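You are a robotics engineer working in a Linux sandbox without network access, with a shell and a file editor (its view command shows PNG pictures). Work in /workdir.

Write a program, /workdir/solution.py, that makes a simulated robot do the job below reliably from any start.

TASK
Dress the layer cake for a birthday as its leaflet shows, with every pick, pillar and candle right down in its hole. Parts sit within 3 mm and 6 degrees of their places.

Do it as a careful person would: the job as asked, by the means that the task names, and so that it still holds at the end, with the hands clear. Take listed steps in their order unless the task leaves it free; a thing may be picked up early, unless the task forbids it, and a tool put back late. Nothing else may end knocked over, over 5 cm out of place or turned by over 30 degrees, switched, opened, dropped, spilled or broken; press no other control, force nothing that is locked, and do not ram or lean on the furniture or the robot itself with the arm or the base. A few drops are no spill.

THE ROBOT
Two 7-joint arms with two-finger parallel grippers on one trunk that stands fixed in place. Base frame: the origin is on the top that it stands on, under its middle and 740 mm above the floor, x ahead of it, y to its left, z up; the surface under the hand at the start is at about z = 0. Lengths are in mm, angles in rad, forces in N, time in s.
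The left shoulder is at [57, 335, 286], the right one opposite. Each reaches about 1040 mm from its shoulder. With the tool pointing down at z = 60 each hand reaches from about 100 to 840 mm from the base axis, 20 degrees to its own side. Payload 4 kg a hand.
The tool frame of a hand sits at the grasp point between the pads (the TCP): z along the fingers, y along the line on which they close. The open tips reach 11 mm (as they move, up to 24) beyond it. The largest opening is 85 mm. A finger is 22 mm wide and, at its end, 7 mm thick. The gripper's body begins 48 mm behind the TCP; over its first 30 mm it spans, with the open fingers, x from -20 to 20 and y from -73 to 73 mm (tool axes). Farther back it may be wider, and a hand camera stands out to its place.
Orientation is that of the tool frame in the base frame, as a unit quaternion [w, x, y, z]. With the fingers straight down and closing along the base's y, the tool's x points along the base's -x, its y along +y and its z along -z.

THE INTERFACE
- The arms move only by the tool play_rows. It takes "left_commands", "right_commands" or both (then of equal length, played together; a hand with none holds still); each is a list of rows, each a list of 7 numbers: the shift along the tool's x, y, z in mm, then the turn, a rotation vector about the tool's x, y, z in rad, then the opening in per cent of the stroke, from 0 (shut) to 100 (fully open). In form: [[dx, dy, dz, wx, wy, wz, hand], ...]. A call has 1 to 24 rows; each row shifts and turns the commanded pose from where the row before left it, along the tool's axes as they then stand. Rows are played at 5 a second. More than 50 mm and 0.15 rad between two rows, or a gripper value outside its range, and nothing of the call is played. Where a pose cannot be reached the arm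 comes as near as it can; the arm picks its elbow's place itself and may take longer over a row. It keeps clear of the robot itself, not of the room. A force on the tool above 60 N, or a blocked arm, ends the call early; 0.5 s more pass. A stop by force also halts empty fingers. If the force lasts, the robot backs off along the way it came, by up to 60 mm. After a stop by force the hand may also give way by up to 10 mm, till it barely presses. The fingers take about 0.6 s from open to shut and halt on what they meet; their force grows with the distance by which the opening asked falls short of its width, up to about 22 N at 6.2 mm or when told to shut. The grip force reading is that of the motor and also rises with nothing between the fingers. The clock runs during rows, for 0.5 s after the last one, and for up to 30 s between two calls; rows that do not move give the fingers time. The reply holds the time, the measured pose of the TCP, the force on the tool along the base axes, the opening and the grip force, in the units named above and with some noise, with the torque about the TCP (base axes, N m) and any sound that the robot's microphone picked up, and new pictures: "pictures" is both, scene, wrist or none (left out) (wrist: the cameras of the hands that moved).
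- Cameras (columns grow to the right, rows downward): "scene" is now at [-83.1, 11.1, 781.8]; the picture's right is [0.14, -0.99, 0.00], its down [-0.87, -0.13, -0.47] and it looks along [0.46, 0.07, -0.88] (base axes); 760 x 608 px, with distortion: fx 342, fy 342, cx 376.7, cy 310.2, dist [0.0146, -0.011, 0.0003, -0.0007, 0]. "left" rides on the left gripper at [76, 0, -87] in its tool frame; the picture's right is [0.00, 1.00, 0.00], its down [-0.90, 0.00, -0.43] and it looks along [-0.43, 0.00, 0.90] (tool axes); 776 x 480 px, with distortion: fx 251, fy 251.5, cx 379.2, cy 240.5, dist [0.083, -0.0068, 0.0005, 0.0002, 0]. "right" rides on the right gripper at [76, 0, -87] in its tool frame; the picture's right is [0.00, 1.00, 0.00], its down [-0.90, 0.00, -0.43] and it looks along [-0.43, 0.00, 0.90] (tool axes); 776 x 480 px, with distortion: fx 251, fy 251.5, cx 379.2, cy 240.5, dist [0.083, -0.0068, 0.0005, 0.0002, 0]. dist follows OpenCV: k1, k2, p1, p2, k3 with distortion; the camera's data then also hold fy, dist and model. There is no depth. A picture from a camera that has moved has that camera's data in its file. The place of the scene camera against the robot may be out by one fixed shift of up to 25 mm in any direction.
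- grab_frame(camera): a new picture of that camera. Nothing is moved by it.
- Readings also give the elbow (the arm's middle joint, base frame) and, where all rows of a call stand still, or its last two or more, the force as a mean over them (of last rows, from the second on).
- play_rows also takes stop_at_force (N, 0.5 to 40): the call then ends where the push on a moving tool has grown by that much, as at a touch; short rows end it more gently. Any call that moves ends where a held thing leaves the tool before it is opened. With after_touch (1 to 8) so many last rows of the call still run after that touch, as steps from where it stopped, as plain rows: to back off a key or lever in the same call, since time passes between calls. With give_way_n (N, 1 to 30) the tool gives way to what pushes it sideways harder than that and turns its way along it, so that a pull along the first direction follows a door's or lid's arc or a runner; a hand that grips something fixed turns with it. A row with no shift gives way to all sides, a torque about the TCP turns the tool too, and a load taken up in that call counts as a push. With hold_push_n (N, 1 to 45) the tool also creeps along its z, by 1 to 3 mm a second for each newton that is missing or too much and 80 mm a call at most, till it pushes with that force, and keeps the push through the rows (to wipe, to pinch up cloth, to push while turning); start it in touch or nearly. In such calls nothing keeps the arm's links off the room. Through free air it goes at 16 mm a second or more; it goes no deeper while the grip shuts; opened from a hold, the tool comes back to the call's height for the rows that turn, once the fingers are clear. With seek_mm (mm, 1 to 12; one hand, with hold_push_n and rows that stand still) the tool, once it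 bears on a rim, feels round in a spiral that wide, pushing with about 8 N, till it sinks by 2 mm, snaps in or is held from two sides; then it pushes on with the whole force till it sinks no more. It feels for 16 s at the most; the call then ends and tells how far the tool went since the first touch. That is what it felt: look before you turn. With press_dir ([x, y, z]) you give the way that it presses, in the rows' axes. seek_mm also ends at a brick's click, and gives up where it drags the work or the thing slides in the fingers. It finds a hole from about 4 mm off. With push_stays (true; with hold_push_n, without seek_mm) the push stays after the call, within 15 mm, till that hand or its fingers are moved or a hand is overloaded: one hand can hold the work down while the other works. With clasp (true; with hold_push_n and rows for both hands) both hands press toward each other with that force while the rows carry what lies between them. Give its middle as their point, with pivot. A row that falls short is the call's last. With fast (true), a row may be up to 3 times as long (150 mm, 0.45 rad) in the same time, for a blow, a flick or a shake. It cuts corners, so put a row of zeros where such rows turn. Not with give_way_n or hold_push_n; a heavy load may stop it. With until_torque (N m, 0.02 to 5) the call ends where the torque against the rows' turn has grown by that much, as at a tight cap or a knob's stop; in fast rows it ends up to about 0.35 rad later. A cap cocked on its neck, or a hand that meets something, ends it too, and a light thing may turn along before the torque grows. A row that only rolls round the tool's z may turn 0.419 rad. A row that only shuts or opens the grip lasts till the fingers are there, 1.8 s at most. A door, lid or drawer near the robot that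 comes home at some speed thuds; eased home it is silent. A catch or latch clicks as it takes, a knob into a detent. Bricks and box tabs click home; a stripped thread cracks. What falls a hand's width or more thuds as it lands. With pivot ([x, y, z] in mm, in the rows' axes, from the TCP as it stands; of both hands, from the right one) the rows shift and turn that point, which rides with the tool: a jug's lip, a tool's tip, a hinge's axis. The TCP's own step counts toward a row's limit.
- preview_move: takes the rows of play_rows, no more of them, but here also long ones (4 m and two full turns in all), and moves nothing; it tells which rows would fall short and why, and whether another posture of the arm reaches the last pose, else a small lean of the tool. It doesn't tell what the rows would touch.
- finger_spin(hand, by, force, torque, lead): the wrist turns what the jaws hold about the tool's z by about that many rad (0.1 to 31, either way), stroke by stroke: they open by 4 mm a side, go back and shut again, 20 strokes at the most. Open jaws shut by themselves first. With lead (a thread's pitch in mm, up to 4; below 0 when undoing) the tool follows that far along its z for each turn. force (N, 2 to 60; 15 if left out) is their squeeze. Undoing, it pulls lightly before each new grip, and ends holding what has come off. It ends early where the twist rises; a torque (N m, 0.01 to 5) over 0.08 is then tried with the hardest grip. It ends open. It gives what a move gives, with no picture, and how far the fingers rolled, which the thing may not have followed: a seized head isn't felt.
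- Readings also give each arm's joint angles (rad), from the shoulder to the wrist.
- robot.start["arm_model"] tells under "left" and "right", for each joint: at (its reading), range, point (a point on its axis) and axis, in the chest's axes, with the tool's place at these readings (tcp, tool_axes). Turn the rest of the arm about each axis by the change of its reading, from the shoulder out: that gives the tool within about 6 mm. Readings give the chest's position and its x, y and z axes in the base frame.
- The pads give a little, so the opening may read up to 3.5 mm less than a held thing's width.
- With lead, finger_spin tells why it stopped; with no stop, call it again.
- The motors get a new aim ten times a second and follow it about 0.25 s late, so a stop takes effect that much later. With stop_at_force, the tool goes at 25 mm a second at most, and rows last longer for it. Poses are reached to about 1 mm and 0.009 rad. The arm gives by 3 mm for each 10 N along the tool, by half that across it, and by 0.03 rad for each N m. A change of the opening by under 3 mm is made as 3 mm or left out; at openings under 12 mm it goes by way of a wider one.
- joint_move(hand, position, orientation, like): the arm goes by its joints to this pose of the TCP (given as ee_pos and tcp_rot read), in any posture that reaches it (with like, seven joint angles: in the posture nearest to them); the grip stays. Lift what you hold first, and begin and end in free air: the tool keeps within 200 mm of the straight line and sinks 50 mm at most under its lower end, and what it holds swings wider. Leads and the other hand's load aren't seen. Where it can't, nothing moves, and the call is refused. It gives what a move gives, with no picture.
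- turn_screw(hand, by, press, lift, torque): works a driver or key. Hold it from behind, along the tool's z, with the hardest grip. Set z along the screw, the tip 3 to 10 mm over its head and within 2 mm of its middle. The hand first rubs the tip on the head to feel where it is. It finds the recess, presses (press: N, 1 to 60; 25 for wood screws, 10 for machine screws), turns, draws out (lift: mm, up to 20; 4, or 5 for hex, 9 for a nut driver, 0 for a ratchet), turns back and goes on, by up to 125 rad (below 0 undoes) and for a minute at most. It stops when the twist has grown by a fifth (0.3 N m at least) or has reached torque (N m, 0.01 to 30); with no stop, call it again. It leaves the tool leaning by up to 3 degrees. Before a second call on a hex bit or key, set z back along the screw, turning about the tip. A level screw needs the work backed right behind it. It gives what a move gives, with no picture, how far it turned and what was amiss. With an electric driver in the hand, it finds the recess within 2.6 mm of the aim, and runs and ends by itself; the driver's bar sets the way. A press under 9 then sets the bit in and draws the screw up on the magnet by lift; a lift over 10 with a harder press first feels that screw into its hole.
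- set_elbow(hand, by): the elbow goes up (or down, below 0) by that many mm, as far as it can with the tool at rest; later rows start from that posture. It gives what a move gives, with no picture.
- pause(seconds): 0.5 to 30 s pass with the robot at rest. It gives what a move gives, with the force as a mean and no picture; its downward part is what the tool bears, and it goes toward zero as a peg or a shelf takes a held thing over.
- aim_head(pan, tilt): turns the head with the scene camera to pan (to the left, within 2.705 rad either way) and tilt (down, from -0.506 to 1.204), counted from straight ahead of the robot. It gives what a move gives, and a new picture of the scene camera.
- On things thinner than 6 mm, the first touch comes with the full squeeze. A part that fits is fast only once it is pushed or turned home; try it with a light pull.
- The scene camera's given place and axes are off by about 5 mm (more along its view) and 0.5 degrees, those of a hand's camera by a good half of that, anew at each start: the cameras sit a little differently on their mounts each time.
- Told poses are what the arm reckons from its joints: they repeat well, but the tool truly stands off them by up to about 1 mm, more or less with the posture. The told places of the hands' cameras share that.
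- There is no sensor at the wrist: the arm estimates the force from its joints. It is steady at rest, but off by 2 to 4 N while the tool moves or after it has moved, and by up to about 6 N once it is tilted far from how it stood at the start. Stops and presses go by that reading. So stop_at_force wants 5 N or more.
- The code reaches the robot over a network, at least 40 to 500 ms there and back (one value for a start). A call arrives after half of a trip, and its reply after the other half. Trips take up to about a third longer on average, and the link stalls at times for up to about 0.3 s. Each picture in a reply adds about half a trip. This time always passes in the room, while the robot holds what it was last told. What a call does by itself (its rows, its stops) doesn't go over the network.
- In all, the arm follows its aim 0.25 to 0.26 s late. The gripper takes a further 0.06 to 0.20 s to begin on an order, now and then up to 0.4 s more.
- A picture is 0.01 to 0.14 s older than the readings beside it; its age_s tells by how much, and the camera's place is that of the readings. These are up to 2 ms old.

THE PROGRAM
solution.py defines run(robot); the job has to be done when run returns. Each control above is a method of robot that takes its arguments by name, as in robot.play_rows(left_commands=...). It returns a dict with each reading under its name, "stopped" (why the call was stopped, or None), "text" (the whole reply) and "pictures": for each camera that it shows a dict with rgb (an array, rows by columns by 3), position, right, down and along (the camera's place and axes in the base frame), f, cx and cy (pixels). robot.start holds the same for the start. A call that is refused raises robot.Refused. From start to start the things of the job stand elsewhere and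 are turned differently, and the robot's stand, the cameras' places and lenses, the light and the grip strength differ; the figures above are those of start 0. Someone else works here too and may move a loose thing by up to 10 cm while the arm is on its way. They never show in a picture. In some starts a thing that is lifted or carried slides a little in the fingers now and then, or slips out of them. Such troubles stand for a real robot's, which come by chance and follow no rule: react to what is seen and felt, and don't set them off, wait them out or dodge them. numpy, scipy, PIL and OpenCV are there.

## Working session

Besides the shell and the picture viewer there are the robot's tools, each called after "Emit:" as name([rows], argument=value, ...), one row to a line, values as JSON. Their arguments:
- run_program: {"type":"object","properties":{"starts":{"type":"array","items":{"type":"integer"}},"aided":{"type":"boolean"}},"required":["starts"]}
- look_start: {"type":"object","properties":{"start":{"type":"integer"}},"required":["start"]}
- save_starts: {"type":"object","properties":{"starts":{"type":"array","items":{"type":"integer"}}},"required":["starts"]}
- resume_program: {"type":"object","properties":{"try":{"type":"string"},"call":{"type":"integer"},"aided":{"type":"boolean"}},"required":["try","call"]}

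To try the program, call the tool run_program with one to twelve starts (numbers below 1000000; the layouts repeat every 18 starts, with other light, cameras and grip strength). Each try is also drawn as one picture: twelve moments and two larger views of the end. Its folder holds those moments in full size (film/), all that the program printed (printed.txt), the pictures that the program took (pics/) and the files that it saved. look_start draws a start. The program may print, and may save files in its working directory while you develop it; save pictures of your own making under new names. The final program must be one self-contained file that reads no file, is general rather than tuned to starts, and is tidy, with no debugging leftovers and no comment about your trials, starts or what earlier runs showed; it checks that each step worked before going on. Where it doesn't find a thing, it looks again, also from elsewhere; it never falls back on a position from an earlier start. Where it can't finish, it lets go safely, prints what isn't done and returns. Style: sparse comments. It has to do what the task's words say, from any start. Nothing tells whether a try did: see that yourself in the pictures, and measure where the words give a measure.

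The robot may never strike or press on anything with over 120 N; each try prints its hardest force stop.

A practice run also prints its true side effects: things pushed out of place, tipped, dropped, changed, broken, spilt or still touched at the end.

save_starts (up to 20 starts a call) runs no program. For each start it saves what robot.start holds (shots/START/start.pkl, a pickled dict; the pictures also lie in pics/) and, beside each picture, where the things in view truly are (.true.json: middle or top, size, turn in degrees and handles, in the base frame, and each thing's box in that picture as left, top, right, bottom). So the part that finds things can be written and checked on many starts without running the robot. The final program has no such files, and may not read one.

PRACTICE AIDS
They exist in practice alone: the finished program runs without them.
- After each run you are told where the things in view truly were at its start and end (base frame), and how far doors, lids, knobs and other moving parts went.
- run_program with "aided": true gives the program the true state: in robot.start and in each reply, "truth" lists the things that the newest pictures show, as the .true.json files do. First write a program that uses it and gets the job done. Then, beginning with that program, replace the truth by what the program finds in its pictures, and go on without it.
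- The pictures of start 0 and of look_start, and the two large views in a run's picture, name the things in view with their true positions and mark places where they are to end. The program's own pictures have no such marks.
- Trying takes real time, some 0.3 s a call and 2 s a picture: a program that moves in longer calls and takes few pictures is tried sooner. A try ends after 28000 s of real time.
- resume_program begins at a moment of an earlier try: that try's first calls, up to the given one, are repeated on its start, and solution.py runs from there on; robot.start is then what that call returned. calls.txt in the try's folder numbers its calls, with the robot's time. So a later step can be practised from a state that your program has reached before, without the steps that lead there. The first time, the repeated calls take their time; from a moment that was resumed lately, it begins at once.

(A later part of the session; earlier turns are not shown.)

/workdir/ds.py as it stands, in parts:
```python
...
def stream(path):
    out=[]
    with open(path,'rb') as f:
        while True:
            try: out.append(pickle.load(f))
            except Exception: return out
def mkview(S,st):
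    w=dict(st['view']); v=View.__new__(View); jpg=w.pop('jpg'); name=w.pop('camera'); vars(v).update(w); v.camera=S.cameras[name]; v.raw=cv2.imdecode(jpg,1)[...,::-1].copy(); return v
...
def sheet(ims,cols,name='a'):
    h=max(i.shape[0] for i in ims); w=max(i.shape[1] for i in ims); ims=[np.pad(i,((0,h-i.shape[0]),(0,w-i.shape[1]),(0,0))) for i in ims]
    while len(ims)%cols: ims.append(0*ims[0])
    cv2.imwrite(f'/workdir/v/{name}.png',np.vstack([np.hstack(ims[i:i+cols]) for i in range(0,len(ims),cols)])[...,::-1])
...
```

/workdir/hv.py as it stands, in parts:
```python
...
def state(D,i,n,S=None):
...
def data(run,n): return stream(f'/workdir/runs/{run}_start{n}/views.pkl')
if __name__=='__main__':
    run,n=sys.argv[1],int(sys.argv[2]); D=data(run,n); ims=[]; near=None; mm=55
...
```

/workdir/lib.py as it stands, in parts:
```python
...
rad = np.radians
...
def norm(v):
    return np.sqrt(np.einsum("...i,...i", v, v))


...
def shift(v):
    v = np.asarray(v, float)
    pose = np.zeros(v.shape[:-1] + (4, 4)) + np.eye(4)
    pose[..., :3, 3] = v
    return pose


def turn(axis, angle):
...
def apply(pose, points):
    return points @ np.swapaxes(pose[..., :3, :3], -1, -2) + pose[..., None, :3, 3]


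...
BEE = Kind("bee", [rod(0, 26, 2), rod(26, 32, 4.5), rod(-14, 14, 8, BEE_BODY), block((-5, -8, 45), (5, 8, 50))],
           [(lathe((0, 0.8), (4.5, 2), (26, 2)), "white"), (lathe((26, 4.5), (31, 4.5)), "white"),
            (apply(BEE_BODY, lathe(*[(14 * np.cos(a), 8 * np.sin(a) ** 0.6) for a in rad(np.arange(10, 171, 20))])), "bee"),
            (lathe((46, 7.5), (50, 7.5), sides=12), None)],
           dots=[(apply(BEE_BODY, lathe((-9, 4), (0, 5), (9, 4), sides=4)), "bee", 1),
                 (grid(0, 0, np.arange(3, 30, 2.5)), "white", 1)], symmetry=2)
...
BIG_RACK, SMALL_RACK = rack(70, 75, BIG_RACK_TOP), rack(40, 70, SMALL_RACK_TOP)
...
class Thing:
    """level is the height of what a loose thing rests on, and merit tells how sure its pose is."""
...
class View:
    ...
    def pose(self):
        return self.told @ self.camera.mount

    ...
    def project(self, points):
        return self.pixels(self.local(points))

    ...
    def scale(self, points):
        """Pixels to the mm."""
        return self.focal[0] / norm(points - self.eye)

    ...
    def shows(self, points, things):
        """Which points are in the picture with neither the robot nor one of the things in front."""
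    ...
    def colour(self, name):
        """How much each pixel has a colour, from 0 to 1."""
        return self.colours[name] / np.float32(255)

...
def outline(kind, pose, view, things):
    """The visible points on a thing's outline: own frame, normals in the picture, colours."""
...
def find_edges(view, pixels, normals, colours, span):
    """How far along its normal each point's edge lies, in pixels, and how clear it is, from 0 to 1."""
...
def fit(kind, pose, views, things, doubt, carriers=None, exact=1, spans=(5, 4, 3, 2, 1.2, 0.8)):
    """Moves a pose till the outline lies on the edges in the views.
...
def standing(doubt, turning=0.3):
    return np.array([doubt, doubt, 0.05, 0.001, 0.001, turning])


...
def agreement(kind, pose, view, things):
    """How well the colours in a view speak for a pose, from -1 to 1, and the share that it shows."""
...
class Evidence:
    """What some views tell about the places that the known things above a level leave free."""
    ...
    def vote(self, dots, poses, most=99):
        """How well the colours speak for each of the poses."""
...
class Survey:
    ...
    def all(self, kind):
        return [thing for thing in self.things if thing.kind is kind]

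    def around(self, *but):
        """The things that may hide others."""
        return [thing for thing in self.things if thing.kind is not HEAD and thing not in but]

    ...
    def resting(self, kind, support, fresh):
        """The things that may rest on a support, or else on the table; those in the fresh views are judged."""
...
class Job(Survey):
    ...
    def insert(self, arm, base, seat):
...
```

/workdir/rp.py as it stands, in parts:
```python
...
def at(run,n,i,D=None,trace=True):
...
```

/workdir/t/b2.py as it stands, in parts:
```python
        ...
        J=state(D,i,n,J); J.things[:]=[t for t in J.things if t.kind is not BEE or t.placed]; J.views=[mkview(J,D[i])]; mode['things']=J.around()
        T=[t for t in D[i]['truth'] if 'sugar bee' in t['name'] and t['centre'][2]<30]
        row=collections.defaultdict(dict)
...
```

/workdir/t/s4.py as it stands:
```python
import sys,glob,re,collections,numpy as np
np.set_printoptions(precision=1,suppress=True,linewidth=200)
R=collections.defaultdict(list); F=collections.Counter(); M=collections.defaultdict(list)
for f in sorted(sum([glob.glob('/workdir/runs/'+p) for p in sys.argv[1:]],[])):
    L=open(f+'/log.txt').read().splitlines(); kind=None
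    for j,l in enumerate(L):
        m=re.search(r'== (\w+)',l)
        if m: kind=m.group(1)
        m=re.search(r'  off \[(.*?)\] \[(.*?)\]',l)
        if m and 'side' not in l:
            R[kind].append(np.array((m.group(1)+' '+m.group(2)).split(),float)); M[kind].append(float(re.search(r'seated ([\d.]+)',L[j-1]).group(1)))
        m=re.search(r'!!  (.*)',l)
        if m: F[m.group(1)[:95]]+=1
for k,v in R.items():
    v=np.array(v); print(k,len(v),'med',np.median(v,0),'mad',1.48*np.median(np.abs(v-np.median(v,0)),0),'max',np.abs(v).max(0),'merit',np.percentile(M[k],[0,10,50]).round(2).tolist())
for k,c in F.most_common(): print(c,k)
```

```bash
cd /workdir; python t/r8.py '029*'; python t/s4.py '029*' | cut -c1-190; grep -B8 -A8 -E 'STOP.*(60|overload|blocked)' runs/029_start135/log.txt | cut -c1-260 | head -60; cat runs/029_*/printed.txt | head
```

```text
029_start117 bee 6: 1.1 z0 t0 y1 | pill 3: 1.4 z0 t0 | plat 1: 1.4 z0 t0 y0 | hexa 3: 2.1 z0 t0 y1 | hive 1: 2.2 z0 t0 | hold 3: 3.4 z0 t0 | birt 3: 3.4 z0 t0
029_start128 bee 6: 1.2 z0 t0 y1 | pill 3: 0.7 z0 t0 | plat 1: 0.0 z0 t0 y0 | hexa 3: 1.6 z0 t0 y0 | hive 1: 1.0 z0 t0 | hold 3: 1.6 z0 t0 | birt 3: 1.6 z0 t0
029_start135 bee 6: 1.1 z0 t0 y0 | pill 3: 0.2 z0 t0 | plat 1: 1.0 z0 t0 y0 | hexa 3: 1.1 z0 t0 y0 | hive 1: 1.0 z0 t0 | hold 3: 1.1 z0 t0 | birt 3: 2.0 z0 t0
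029_start139 bee 6: 1.4 z0 t0 y0 | pill 3: 1.2 z0 t0 | plat 1: 1.0 z0 t0 y0 | hexa 3: 2.0 z0 t0 y1 | hive 1: 1.0 z0 t0 | hold 3: 1.8 z0 t0 | birt 3: 1.8 z0 t0
029_start146 bee 6: 2.0 z0 t0 y1 | pill 3: 1.1 z0 t0 | plat 1: 1.0 z0 t0 y0 | hexa 3: 1.0 z0 t0 y0 | hive 1: 1.0 z0 t0 | hold 3: 1.3 z0 t0 | birt 3: 1.3 z0 t0
029_start156 bee 6: 0.9 z0 t0 y1 | pill 3: 0.7 z0 t0 | plat 1: 1.0 z0 t0 y0 | hexa 3: 1.9 z0 t0 y1 | hive 1: 1.0 z0 t0 | hold 3: 1.9 z0 t0 | birt 3: 1.9 z0 t0
bee 36 med [ 0.1 -0.2 -0.2  0.2  0.  -0.2] mad [0.4 0.5 0.6 1.1 1.  1.1] max [0.9 1.1 1.  3.4 2.2 1.7] merit [0.55, 0.58, 0.63]
pillar 18 med [ 0.1 -0.1  0.2  0.2  0.   0.2] mad [0.3 0.3 0.2 0.2 0.3 0.7] max [0.4 0.9 0.4 0.5 0.7 1.1] merit [0.63, 0.66, 0.7]
plate 6 med [-0.1  0.  -0.2  0.2 -0.1 -0.1] mad [0.5 0.2 0.2 0.1 0.3 0.1] max [0.7 0.4 0.4 0.4 0.3 0.2] merit [0.7, 0.72, 0.74]
hexagon 20 med [0.3 0.2 1.2 0.2 0.1 0.2] mad [0.5 0.4 0.4 0.7 0.4 0.4] max [2.  1.3 7.2 2.6 3.8 1.7] merit [0.38, 0.61, 0.67]
hive 6 med [-0.2 -0.1  1.1  0.2 -0.2 -0.4] mad [0.3 0.4 0.6 0.4 1.  0.7] max [0.4 0.9 1.6 1.7 1.6 1.2] merit [0.6, 0.62, 0.68]
holder 18 med [-0.2 -0.2 -0.2  0.2  0.5  0.1] mad [0.3 0.1 0.4 0.8 1.6 0.4] max [0.7 1.1 0.7 2.8 2.6 0.7] merit [0.65, 0.71, 0.72]
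candle 18 med [ 0.1  0.1  0.6  0.1 -0.1 -0.1] mad [0.2 0.3 0.4 0.5 0.4 0.4] max [0.6 0.6 1.2 1.4 0.9 1.9] merit [0.65, 0.68, 0.74]
29 the bee can't be gripped where it is
10 no bee is to be seen
8 the bee is not where it was
3 the bee lies otherwise than it seemed
2 the hexagon cake does not sit in its place
2 the hands find no place to meet
1 the right arm did not get there: stopped in row 15 (right hand): the force on the tool changed 
1 the left arm did not get there: stopped in row 6 (left hand): the force on the tool changed by 
1 the left arm did not get there: stopped in row 8 (left hand): the force on the tool changed by 
1 the fingers missed the bee
1 the left arm did not get there: stopped in row 9 (left hand): the force on the tool changed by 
1 the left arm did not get there: stopped in row 5 (left hand): the held thing left the tool; the
1 the right arm did not get there: stopped in row 4 (right hand): the held thing left the tool; t
1 the pillar has to be gripped anew
1 the hexagon cake has left the fingers
1 there is no place to look from
1 the holder can't be gripped where it is
 353 130  72   cand bee 0.37 [334. 299.  10.] 0.34
 353 130  72 == bee at [45.5 95.4  5.8] yaw 82 tilt 79 TRUE [-2.5 -0.4  0.2] yaw -98.0 tilt 80
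 361 132  73   refit bee match 0.81 n 58 vote 0.95 shown 1.00 d [-0.1 -0.3 -0. ] [0.  0.  0.6]
 369 134  73   plan right hand over w 4 gap 2.6 [-0. -0. -1.] [-11.1   0.   24. ] [ 1.  -0.  -0.2]
 372 136  74   refit bee match 0.88 n 49 vote 0.94 shown 1.00 d [-0.2  0.3 -0. ] [-0.  -0.   0.2]
 376 138  75   refit bee match 0.85 n 59 vote 0.91 shown 1.00 d [-0.3 -0.  -0. ] [-0.   0.  -0.1]
 380 140  75    settle 1 [-0.1 -0.6  0.2]
 384 143  75    settle 1 [-0.3  0.3 -0.3]
 385 144  75 STOP play_rows stopped in row 1 (right hand): the force on the tool passed its limit at 60 N (the reading
 385 144  75    at {'left_ee_pos': [473.6, 480.4, 229.1], 'left_ft_force': [1.1, 0.7, 0.2], 'left_joint angles': [-0.794, 0.466, -0.658, 1.623, 0.307, 1.157, 1.101], 'right_ee_pos': [31.6, 96.8, 26.4], 'right_ft_force': [0.8, 1.1, -0.1], 'right_joint angles': 
 385 145  76   closed 3.9 [-0.1  0.4 -1.3] [ 0.8  1.1 -0.1] at [45.1 95.4  5.8] yaw 82 tilt 79 TRUE [0.9 0.6 2.2] yaw -96.0 tilt 90
 398 150  78   grip bee match 0.63 (0.67) n 83 d [2.2 0.  2.4] [ 2.  -0.8 -0.9] w 3.9
 402 152  80   grip bee match 0.61 (0.65) n 86 d [-0.   0.   0.1] [-0.3  0.2 -0.5] w 3.9
 406 154  80    settle 1 [-0.1  0.2  0.9]
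 407 155  80   taken 16.8 [1.  4.1 3.5] [-2.7 -0.8 -1.2] at [474.1 222.5 199.8] yaw 148 tilt 62
 420 160  81   refit cake match 0.79 n 275 vote 0.50 shown 0.89 d [ 0.2  0.3 -0. ] [ 0. -0. -0.]
 430 164  83   refit cake match 0.78 n 286 vote 0.50 shown 0.82 d [-0.2 -0.2 -0. ] [ 0. -0. -0.]
```

```bash
cd /workdir && python - <<'E'
from ds import *
np.set_printoptions(precision=1,suppress=True,linewidth=220)
C=stream('/workdir/runs/029_start135/calls.pkl')
for c in C[137:147]:
    o=c['o']; print(c['n'],c['k'],len(c['a'].get('right_commands',[])),o.get('right_ee_pos'),o.get('right_ft_force'),o.get('right_ft_torque'),o.get('right_gripper_width'),o.get('right_grip_force'),c['aims'][1][:3,3],o.get('stopped'))
E
grep -E '!!|== |push|cand bee 0.[3-9]|closed' runs/029_start117/log.txt | awk '$1<3200' | cut -c1-128 | grep -v -E "can't be gripped|cand"
```

```text
138 play_rows 1 [32.5, 97.7, 61.0] [0.5, 1.6, 0.7] [-0.45, 0.08, 0.07] 12.9 0.1 [32.  97.2 60.1] None
139 play_rows 5 [32.0, 97.8, 38.0] [0.6, 0.5, 1.4] [-0.05, 0.11, 0.1] 12.9 0.0 [31.8 97.2 37.1] None
140 play_rows 1 [32.0, 97.8, 36.9] [0.9, 0.4, 1.8] [-0.16, 0.18, -0.04] 12.9 0.1 [31.7 96.8 36.6] None
141 play_rows 5 [32.1, 97.5, 25.0] [1.0, 0.5, 1.6] [-0.27, 0.32, -0.01] 12.9 0.0 [31.7 96.8 24.6] None
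142 play_rows 1 [32.2, 96.8, 25.4] [0.5, 0.7, 1.2] [-0.23, 0.31, -0.04] 12.9 0.0 [31.6 96.6 24.6] None
143 play_rows 1 [31.1, 97.8, 25.4] [0.7, 0.6, 0.7] [-0.19, 0.34, 0.03] 12.9 0.1 [31.4 96.8 24.4] None
144 play_rows 2 [31.6, 96.8, 26.4] [0.8, 1.1, -0.1] [-0.15, 0.09, -0.05] 3.9 28.4 [31.4 96.8 24.4] stopped in row 1 (right hand): the force on the tool passed its limit at 60 N (the readings are from after the stop); the commanded pose is now the measured one
145 grab_frame 0 None None None None None [31.4 96.8 24.4] None
146 play_rows 6 [30.9, 97.2, 68.5] [1.0, 1.4, -1.3] [-0.26, 0.19, -0.15] 3.9 28.4 [31.7 96.8 69.6] None
147 play_rows 5 [29.9, 98.0, 148.5] [0.3, 1.2, -0.4] [-0.18, 0.13, -0.22] 3.9 28.2 [ 30.9  97.2 148.5] None
 117  45  24 == bee at [45.7 95.7  5.8] yaw 82 tilt 79
 157  61  27   closed 4.2 [-0.3 -0.3  0.4] [ 0.6 -0.8  2.8] at [45.1 95.2  5.8] yaw 82 tilt 79
 228 112  37 == bee at [189.6 162.3   8. ] yaw 141 tilt 90
 264 127  41   closed 4.2 [-0.1  0.1  0.4] [ 1.  -0.5  4.6] at [189.2 161.9   8. ] yaw 141 tilt 90 TRUE [-0.2 -0.9  0. ] yaw 141
 343 180  51 == bee at [214.1 317.6   9. ] yaw -120 tilt 69
 373 193  54   closed 4.2 [-0.2 -0.   0.7] [0.7 0.  3.1] at [213.8 316.7   9. ] yaw -120 tilt 69 TRUE [1.2 2.3 0. ] yaw -115.0 t
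 474 258  66 == bee at [478.3 115.9  17.9] yaw 118 tilt 135
 497 271  69   closed 4.2 [-0.3 -0.   0.4] [-0.4 -0.5  0.2] at [476.1 114.9  17.9] yaw 118 tilt 135 TRUE [-0.1  0.1  1.1] yaw 11
 595 332  83 == bee at [259.   73.2   9.4] yaw 37 tilt 72
 612 337  84   push bee right [ 0.1 -0.3 -0.9] [-126.    0.    0.]
 646 352  88 == bee at [224.5  50.    5.8] yaw 140 tilt 79 TRUE [-1.5 -1.   0.2] yaw 139.0 tilt 79
 661 357  89   push bee right [-0.1 -0.6 -0.8] [-92.   0.   0.]
 687 369  93 == bee at [197.8  35.6   8. ] yaw 154 tilt 90
 708 380  96   closed 4.2 [-0.2  0.1  0.1] [1.  0.8 3.2] at [197.7  34.9   8. ] yaw 154 tilt 90
 784 439 108 == bee at [332.5 298.8   9.5] yaw -1 tilt 70
 807 447 110   push bee left [-0.5 -0.2 -0.8] [-42.   0.   0.]
 809 449 111 !!  the bee is not where it was
 822 456 114 == bee at [333.1 298.7   9.5] yaw -2 tilt 70 TRUE [-2.1  0.3 -0.5] yaw -1.0 tilt 70
 840 462 115   push bee right [ 0.3 -0.1 -0.9] [77.  0.  0.]
 854 468 116 !!  the right arm did not get there: stopped in row 15 (right hand): the force on the tool changed by as much as wa
 872 477 121 == bee at [366.  298.1   9.5] yaw 1 tilt 70 TRUE [-2.  -0.1 -0.5] yaw 0.0 tilt 70
 893 481 122   push bee left [-0.3 -0.1 -0.9] [-105.7   61.     0. ]
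 895 483 123 !!  the bee lies otherwise than it seemed
 896 485 124 == bee at [383.6 301.4  17.9] yaw -108 tilt 135 TRUE [-19.6  -3.4  -8.9] yaw 0.0 tilt 70
 899 487 125 !!  the bee is not where it was
 919 500 132 == bee at [365.2 299.   14. ] yaw -70 tilt 90 TRUE [-1.2 -1.  -5. ] yaw 0.0 tilt 70
 943 506 134   push bee left [-0.3 -0.1 -0.9] [-105.7   61.     0. ]
1135 588 174 !!  no bee is to be seen
1318 659 213 !!  no bee is to be seen
1388 690 230 == bee at [340.5 297.    9.5] yaw 0 tilt 70 TRUE [-1.5  1.  -0.5] yaw 0.0 tilt 70
1411 696 231   push bee left [-0.3 -0.2 -0.9] [102.   0.   0.]
1424 703 232 !!  the left arm did not get there: stopped in row 6 (left hand): the force on the tool changed by as much as was a
1437 713 237 == bee at [347.1 297.7   9.5] yaw 1 tilt 70 TRUE [-2.1  0.3 -0.5] yaw 1.0 tilt 70
1449 718 239 !!  the bee is not where it was
1594 787 278 !!  no bee is to be seen
1617 800 285 == bee at [345.8 297.7   8. ] yaw 92 tilt 90
1640 806 287   push bee left [-0.1 -0.6 -0.8] [-92.7  24.8   0. ]
1642 808 288 !!  the bee is not where it was
1690 829 299 == bee at [347.2 296.7   9.5] yaw -0 tilt 70 TRUE [-2.2  1.3 -0.5] yaw 1.0 tilt 70
1706 834 301   push bee left [-0.1 -0.6 -0.8] [-92.7  24.8   0. ]
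1708 836 302 !!  the bee is not where it was
1862 904 341 !!  no bee is to be seen
1889 917 348 == bee at [346.3 296.8   9.5] yaw 2 tilt 70 TRUE [-1.3  1.2 -0.5] yaw 1.0 tilt 70
1911 924 350   push bee left [-0.1 -0.6 -0.8] [-92.7  24.8   0. ]
1913 926 351 !!  the bee is not where it was
1928 936 356 == bee at [347.  297.7   9.5] yaw 1 tilt 70 TRUE [-2.   0.3 -0.5] yaw 1.0 tilt 70
1944 940 357   push bee left [-0.1 -0.6 -0.8] [-92.7  24.8   0. ]
2150 1021 397 !!  no bee is to be seen
2314 1092 436 !!  no bee is to be seen
2526 1172 475 !!  no bee is to be seen
2697 1243 514 !!  no bee is to be seen
2751 1263 525 == bee at [314.9 296.    9.5] yaw 12 tilt 70 TRUE [-1.9 -1.  -0.5] yaw 0.0 tilt 70
2763 1268 527 !!  the bee is not where it was
2933 1340 566 !!  no bee is to be seen
3109 1413 605 !!  no bee is to be seen
3188 1447 626 == bee at [314.2 295.5   9.5] yaw 11 tilt 70 TRUE [-1.2 -0.5 -0.5] yaw 0.0 tilt 70
```

```bash
cd /workdir && sed -n '1,$p' runs/029_start117/log.txt | awk '$1>1380 && $1<1460 || $1>1880 && $1<1960 || $1>2740 && $1<2770' | cut -c1-140 | grep -v 'cake 0' | head -70; cat > t/b4.py <<'E'
"""overlay of a bee fitted from its true pose"""
import sys,re,time; sys.path.insert(0,'/workdir')
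import rp
from hv import *
np.set_printoptions(precision=1,suppress=True,linewidth=220)
def true_bee(t):
    return shift(t['centre'])@turn('z',rad(t['yaw']))@turn('y',rad(t['tilt']))@shift(-BEE.centre)@shift([0,0,1.5])
def over(J,v,pose,size=300,mm=38):
    c=Thing(BEE,pose).centre; u=v.project(c).round(); half=int(mm*v.scale(c)); k=size/(2*half)
    im=cv2.resize(cv2.getRectSubPix(v.raw,(2*half,2*half),tuple(map(float,u-.5))),(size,size),interpolation=cv2.INTER_CUBIC)
    im=np.clip(im*(150/np.percentile(im,80)),0,255).astype(np.uint8)
    p,nr,col=outline(BEE,pose,v,J.around())
    if len(p):
        px=v.project(apply(pose,p)); s=v.scale(c); off,cl=find_edges(v,px,nr,col,max(.8*s,1.5)); g=cl*np.exp(-(off/(.7+.35*s))**2)
        for a,q in zip((px-u+half+.5)*k-.5,g): cv2.circle(im,tuple((a*16).round().astype(int).tolist()),22,(int(255*(1-q)),int(255*q),0),-1,cv2.LINE_AA,4)
    return im
if __name__=='__main__':
  run,n=sys.argv[1],int(sys.argv[2]); D=data(run,n); p=np.array(eval(sys.argv[3]),float); ims=[]
  for i in map(int,sys.argv[4:]):
    J=rp.at(run,n,i,D); J.things[:]=[t for t in J.things if norm(t.centre-p)>45 or t.kind is not BEE]; v=mkview(J,D[i])
    t=min([t for st in D[i-3:i+2] for t in st['truth'] or [] if 'sugar bee' in t['name']],key=lambda t:norm(t['centre']-p))
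    p0=true_bee(t); p0[2,3]=14.3-39*np.cos(rad(70)); pose,m,c=fit(BEE,p0,[v],J.around(),standing(2,.05))
    im=over(J,v,pose); cv2.putText(im,'%d m%.2f n%d ag%.2f ev%.2f'%(i,m,c,agreement(BEE,pose,v,J.around())[0],Evidence([v],J.around()).vote(BEE.dots,pose[None])[0]),(2,12),0,.45,(0,0,255),1); ims.append(im)
  sheet(ims,5)
E
python t/b4.py 029 117 345,298,9 229 230 236 237 238 298 299 300 301 347 348 349 350 355 356
```

```text
1384 687 228   explore [346. 300.   9.] ['bee']
1388 690 230   cand bee 0.39 [340. 297.  10.] 0.34
1388 690 230 == bee at [340.5 297.    9.5] yaw 0 tilt 70 TRUE [-1.5  1.  -0.5] yaw 0.0 tilt 70
1401 694 231   refit bee match 0.80 n 52 vote 0.59 shown 1.00 d [ 0.4  0.8 -0. ] [-0.   0.  -0.1]
1401 694 231   refit rack match 0.76 n 72 vote 0.79 shown 0.70 d [-0.5 -0.4 -0. ] [-0.   0.  -0.2]
1411 696 231   push bee left [-0.3 -0.2 -0.9] [102.   0.   0.]
1413 698 232   refit bee match 0.85 n 33 vote 0.18 shown 1.00 d [-0.9 -0.1  0. ] [-0.  -0.  -0.8]
1413 698 232   refit rack match 0.72 n 105 vote 0.86 shown 0.93 d [-0.6 -0.  -0. ] [ 0. -0.  0.]
1418 700 232    settle 1 [-0.1  0.2  0.3]
1422 702 232 STOP play_rows stopped in row 6 (left hand): the force on the tool changed by as much as was asked; the c
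1424 703 232 !!  the left arm did not get there: stopped in row 6 (left hand): the force on the tool changed by as much as was asked; the co
1426 706 233   explore [376. 249.  50.] ['bee']
1429 709 235   explore [352. 297.   8.] ['bee']
1437 713 237   cand bee 0.52 [347. 298.  10.] 0.34
1437 713 237 == bee at [347.1 297.7   9.5] yaw 1 tilt 70 TRUE [-2.1  0.3 -0.5] yaw 1.0 tilt 70
1446 716 238   refit bee match 0.71 n 38 vote 0.25 shown 1.00 d [-0.8 -0.5  0. ] [-0.   0.   0.2]
1446 716 238   anew bee [346. 297.  10.] 0.49 -> 0.56 d [0.6 0.5 0. ] [-0.  0. -0.]
1446 716 238   refit rack match 0.68 n 101 vote 0.58 shown 0.96 d [-0.3 -0.4  0. ] [-0. -0.  0.]
1449 718 239   refit bee match 0.78 n 34 vote -0.30 shown 1.00 d [-0.7 -0.3  0. ] [ 0.  -0.  -1.2]
1449 718 239   anew bee [346. 297.  10.] 0.24 -> 0.19 d [-0.  0.  0.] [ 0. -0. -0.]
1449 718 239   lost bee [346.3 297.3   9.5]
1449 718 239 !!  the bee is not where it was
1452 721 240   explore [334. 300.   8.] ['bee']
1456 724 242   explore [376. 186.  50.] ['bee']
1882 914 346   cand bee 0.36 [346. 297.  10.] 0.34
1882 914 346   cand pillar 0.78 [449. 361.  11.] -0.02
1882 914 346   explore [241. 246.  48.] ['rack', 'hexagon cake', 'hive', 'holder', 'candle']
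1889 917 348 == bee at [346.3 296.8   9.5] yaw 2 tilt 70 TRUE [-1.3  1.2 -0.5] yaw 1.0 tilt 70
1897 920 349   refit bee match 0.69 n 47 vote 0.36 shown 1.00 d [ 0.8  0.9 -0. ] [ 0.   0.  -2.1]
1897 920 349   anew bee [347. 298.  10.] 0.52 -> 0.49 d [ 0.1 -0.   0. ] [-0.   0.  -0.1]
1897 920 349   refit rack match 0.76 n 52 vote 0.60 shown 0.57 d [-0.4  0.1 -0. ] [ 0.   0.  -0.2]
1900 922 350   refit bee match 0.68 n 52 vote 0.35 shown 1.00 d [ 0.2  0.1 -0. ] [ 0.   0.  -0.7]
1900 922 350   anew bee [347. 298.  10.] 0.52 -> 0.44 d [ 0.1  0.  -0. ] [ 0.   0.  -0.1]
1900 922 350   refit rack match 0.75 n 52 vote 0.58 shown 0.57 d [-0.1  0.1 -0. ] [ 0. -0.  0.]
1911 924 350   push bee left [-0.1 -0.6 -0.8] [-92.7  24.8   0. ]
1913 926 351   refit bee match 0.55 n 23 vote 0.14 shown 0.91 d [-0.1 -0.5  0. ] [ 0.  -0.   0.7]
1913 926 351   anew bee [347. 297.  10.] 0.34 -> 0.19 d [ 0.4 -0.1  0. ] [ 0.  -0.   0.3]
1913 926 351   lost bee [347.  297.2   9.5]
1913 926 351 !!  the bee is not where it was
1916 929 352   cand rack 0.34 [ 325. -292.   13.] 1.0
1916 929 352   explore [370. 285.  48.] ['rack', 'hexagon cake', 'hive', 'bee', 'holder', 'candle']
1919 932 354   cand bee 0.36 [346. 298.  10.] 0.34
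1919 932 354   explore [358. 300.   9.] ['rack', 'hexagon cake', 'hive', 'bee', 'holder', 'candle']
1928 936 356   cand bee 0.52 [347. 298.  10.] 0.34
1928 936 356 == bee at [347.  297.7   9.5] yaw 1 tilt 70 TRUE [-2.   0.3 -0.5] yaw 1.0 tilt 70
1939 939 357   refit bee match 0.78 n 45 vote 0.56 shown 1.00 d [-0.6 -0.8 -0. ] [-0.   0.   0.3]
1939 939 357   refit rack match 0.72 n 95 vote 0.64 shown 0.93 d [-0.6 -1.1 -0. ] [ 0. -0.  0.]
1944 940 357   push bee left [-0.1 -0.6 -0.8] [-92.7  24.8   0. ]
1946 942 358   refit bee match 0.49 n 23 vote -0.08 shown 0.73 d [ 0.1  0.  -0. ] [-0.   0.  -1.2]
1946 942 358   anew bee [347. 297.  10.] 0.20 -> 0.56 d [0.2 0.6 0. ] [-0.   0.   0.1]
1946 942 358   refit rack match 0.68 n 64 vote 0.65 shown 0.67 d [ 0.1 -0.  -0. ] [ 0. -0. -0.]
1953 944 358    settle 1 [-0.1 -0.7 -0.1]
2741 1259 523   cand candle 0.5 [ 359. -346.   35.] 1.0
2741 1259 523   cand candle 0.46 [ 367. -246.   35.] 1.0
2741 1259 523   cand holder 0.46 [ 422. -322.    8.] -0.0
2741 1259 523   cand candle 0.45 [ 363. -296.   35.] 1.0
2741 1259 523   cand holder 0.21 [ 332. -130.   94.] -1.0
2741 1259 523   explore [325. 306.   9.] ['bee', 'holder']
2751 1263 525   cand bee 0.41 [315. 296.  10.] 0.34
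2751 1263 525 == bee at [314.9 296.    9.5] yaw 12 tilt 70 TRUE [-1.9 -1.  -0.5] yaw 0.0 tilt 70
2760 1266 526   refit bee match 0.73 n 36 vote -0.25 shown 1.00 d [-0.6 -0.9  0. ] [-0.  -0.  -0.9]
2760 1266 526   anew bee [314. 295.  10.] 0.38 -> 0.35 d [0. 0. 0.] [-0.  -0.   0.2]
2760 1266 526   anew pillar [392. 112.  13.] 0.59 -> 0.64 d [0. 0. 0.] [-0.  -0.   0.1]
2760 1266 526   refit rack match 0.68 n 86 vote 0.74 shown 0.85 d [-1.2 -0.8  0. ] [-0.  -0.  -0.1]
2763 1268 527   refit bee match 0.74 n 35 vote -0.24 shown 1.00 d [ 0.  0. -0.] [-0.   0.  -0.1]
2763 1268 527   anew bee [314. 295.  10.] 0.25 -> 0.24 d [-0.   0.1 -0. ] [-0.   0.   0.2]
2763 1268 527   lost bee [314.4 295.2   9.5]
2763 1268 527 !!  the bee is not where it was
2767 1271 528   explore [418. 354.   7.] ['bee', 'holder']
```

View /workdir/v/a.png

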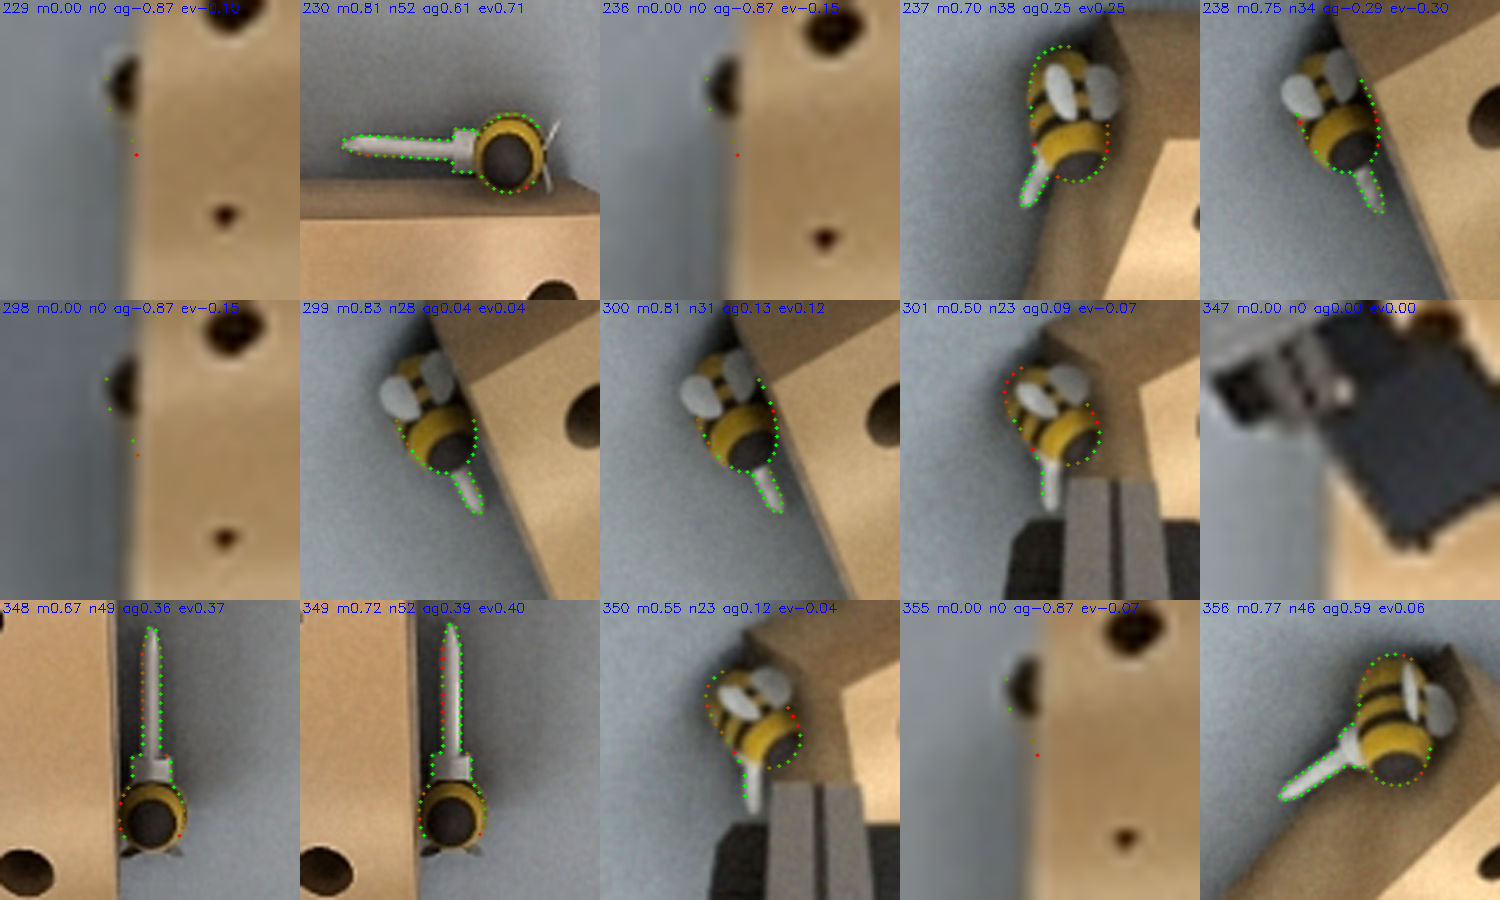

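```bash
cd /workdir && awk '$1>1950 && $1<2330' runs/029_start117/log.txt | grep -E 'explore|cand bee|!!' | awk '{ if ($4=="explore") printf "%s:%s%s%s ", $3,$5,$6","$7,""; else printf "\n%s\n", $0}' | cut -c1-900; cat > t/b5.py <<'E'
"""for the views that show a place well: the leads there"""
import sys,re,time; sys.path.insert(0,'/workdir')
import rp
from hv import *
np.set_printoptions(precision=2,suppress=True,linewidth=220)
run,n=sys.argv[1],int(sys.argv[2]); D=data(run,n); p=np.array(eval(sys.argv[3]),float); ims=[]; J=rp.at(run,n,30,D)
for i in range(int(sys.argv[4]),int(sys.argv[5])):
    if D[i]['view']['camera']=='scene': continue
    J=state(D,i,n,J); J.things[:]=[t for t in J.things if norm(t.centre-p)>30]; v=mkview(J,D[i])
    if v.scale(p)<.9 or not v.shows(p[None]+8*Z,J.around())[0]: continue
    J.views=[v]; L=[l for l in J.resting(BEE,None,1) if norm(l.place-p)<25]
    s='%d '%i+' '.join('s%.2f m%.2f'%(l.strength,l.merit) for l in L)+(' R' if J.all(BIG_RACK) else '')
    ev=Evidence(J.views,J.around(),0); u=v.project(p); h=int(40*v.scale(p))
    for k,im in enumerate((v.raw,np.dstack([255*v.colour('bee'),255*v.colour('golden'),120*ev.free[-1]]).astype(np.uint8))):
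        ims.append(cv2.resize(cv2.getRectSubPix(im,(2*h,2*h),tuple(map(float,u))),(180,180),interpolation=cv2.INTER_CUBIC))
    cv2.putText(ims[-1],s,(2,12),0,.42,(255,255,255),1)
sheet(ims[:32],8)
E
python t/b5.py 029 117 328,296,12 358 525
```

```text
1962 947 358 !!  the bee can't be gripped where it is
359:[292.333.,8.] 361:[214.177.,8.] 363:[367.240.,59.] 365:[316.123.,7.] 367:[325.303.,9.] 
2001 967 369   cand bee 0.46 [315. 296.  10.] 0.34
369:[328.300.,9.] 371:[262.,-288. 373:[360.,-346. 375:[368.,-246. 
2048 984 377   cand bee 0.24 [ 335. -131.   75.] 1.0
377:[502.57.,8.] 379:[172.-81.,8.] 
2065 990 381   cand bee 0.33 [257. -88.  75.] 1.0
381:[178.,-510. 383:[127.336.,8.] 385:[49.,267. 387:[493.393.,8.] 389:[121.381.,8.] 391:[-38.,-207. 393:[58.75.,8.] 395:[625.264.,8.] 
2150 1021 397 !!  no bee is to be seen
398:[454.366.,7.] 400:[382.111.,9.] 
2169 1030 402   cand bee 0.25 [414.   4.  75.] 1.0
402:[313.297.,9.] 
2176 1033 404   cand bee 0.25 [414.   4.  75.] 1.0
404:[262.,-288. 406:[360.,-346. 408:[181.51.,8.] 410:[232.366.,8.] 412:[208.270.,8.] 414:[373.240.,50.] 
2233 1056 416   cand bee 0.2 [334. 287.   8.] -0.0
416:[325.300.,9.] 
2242 1060 418   cand bee 0.27 [330. 285.  14.] 0.0
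418:[325.300.,9.] 420:[157.,-489. 422:[34.51.,8.] 424:[478.-27.,8.] 
2268 1073 426   cand bee 0.29 [414.   5.  75.] 1.0
426:[31.,-264. 428:[283.60.,87.] 
2282 1080 430   cand bee 0.33 [414.   3.  76.] 1.0

2282 1080 430   cand bee 0.26 [255.   4.  75.] 1.0
430:[163.423.,8.] 
2298 1085 432   cand bee 0.27 [330. 285.  14.] 0.0
432:[328.300.,9.] 
2307 1089 434   cand bee 0.27 [331. 285.  14.] 0.0
434:[325.300.,9.] 
2314 1092 436 !!  no bee is to be seen
437:[370.111.,7.] 439:[388.285.,9.] 
```

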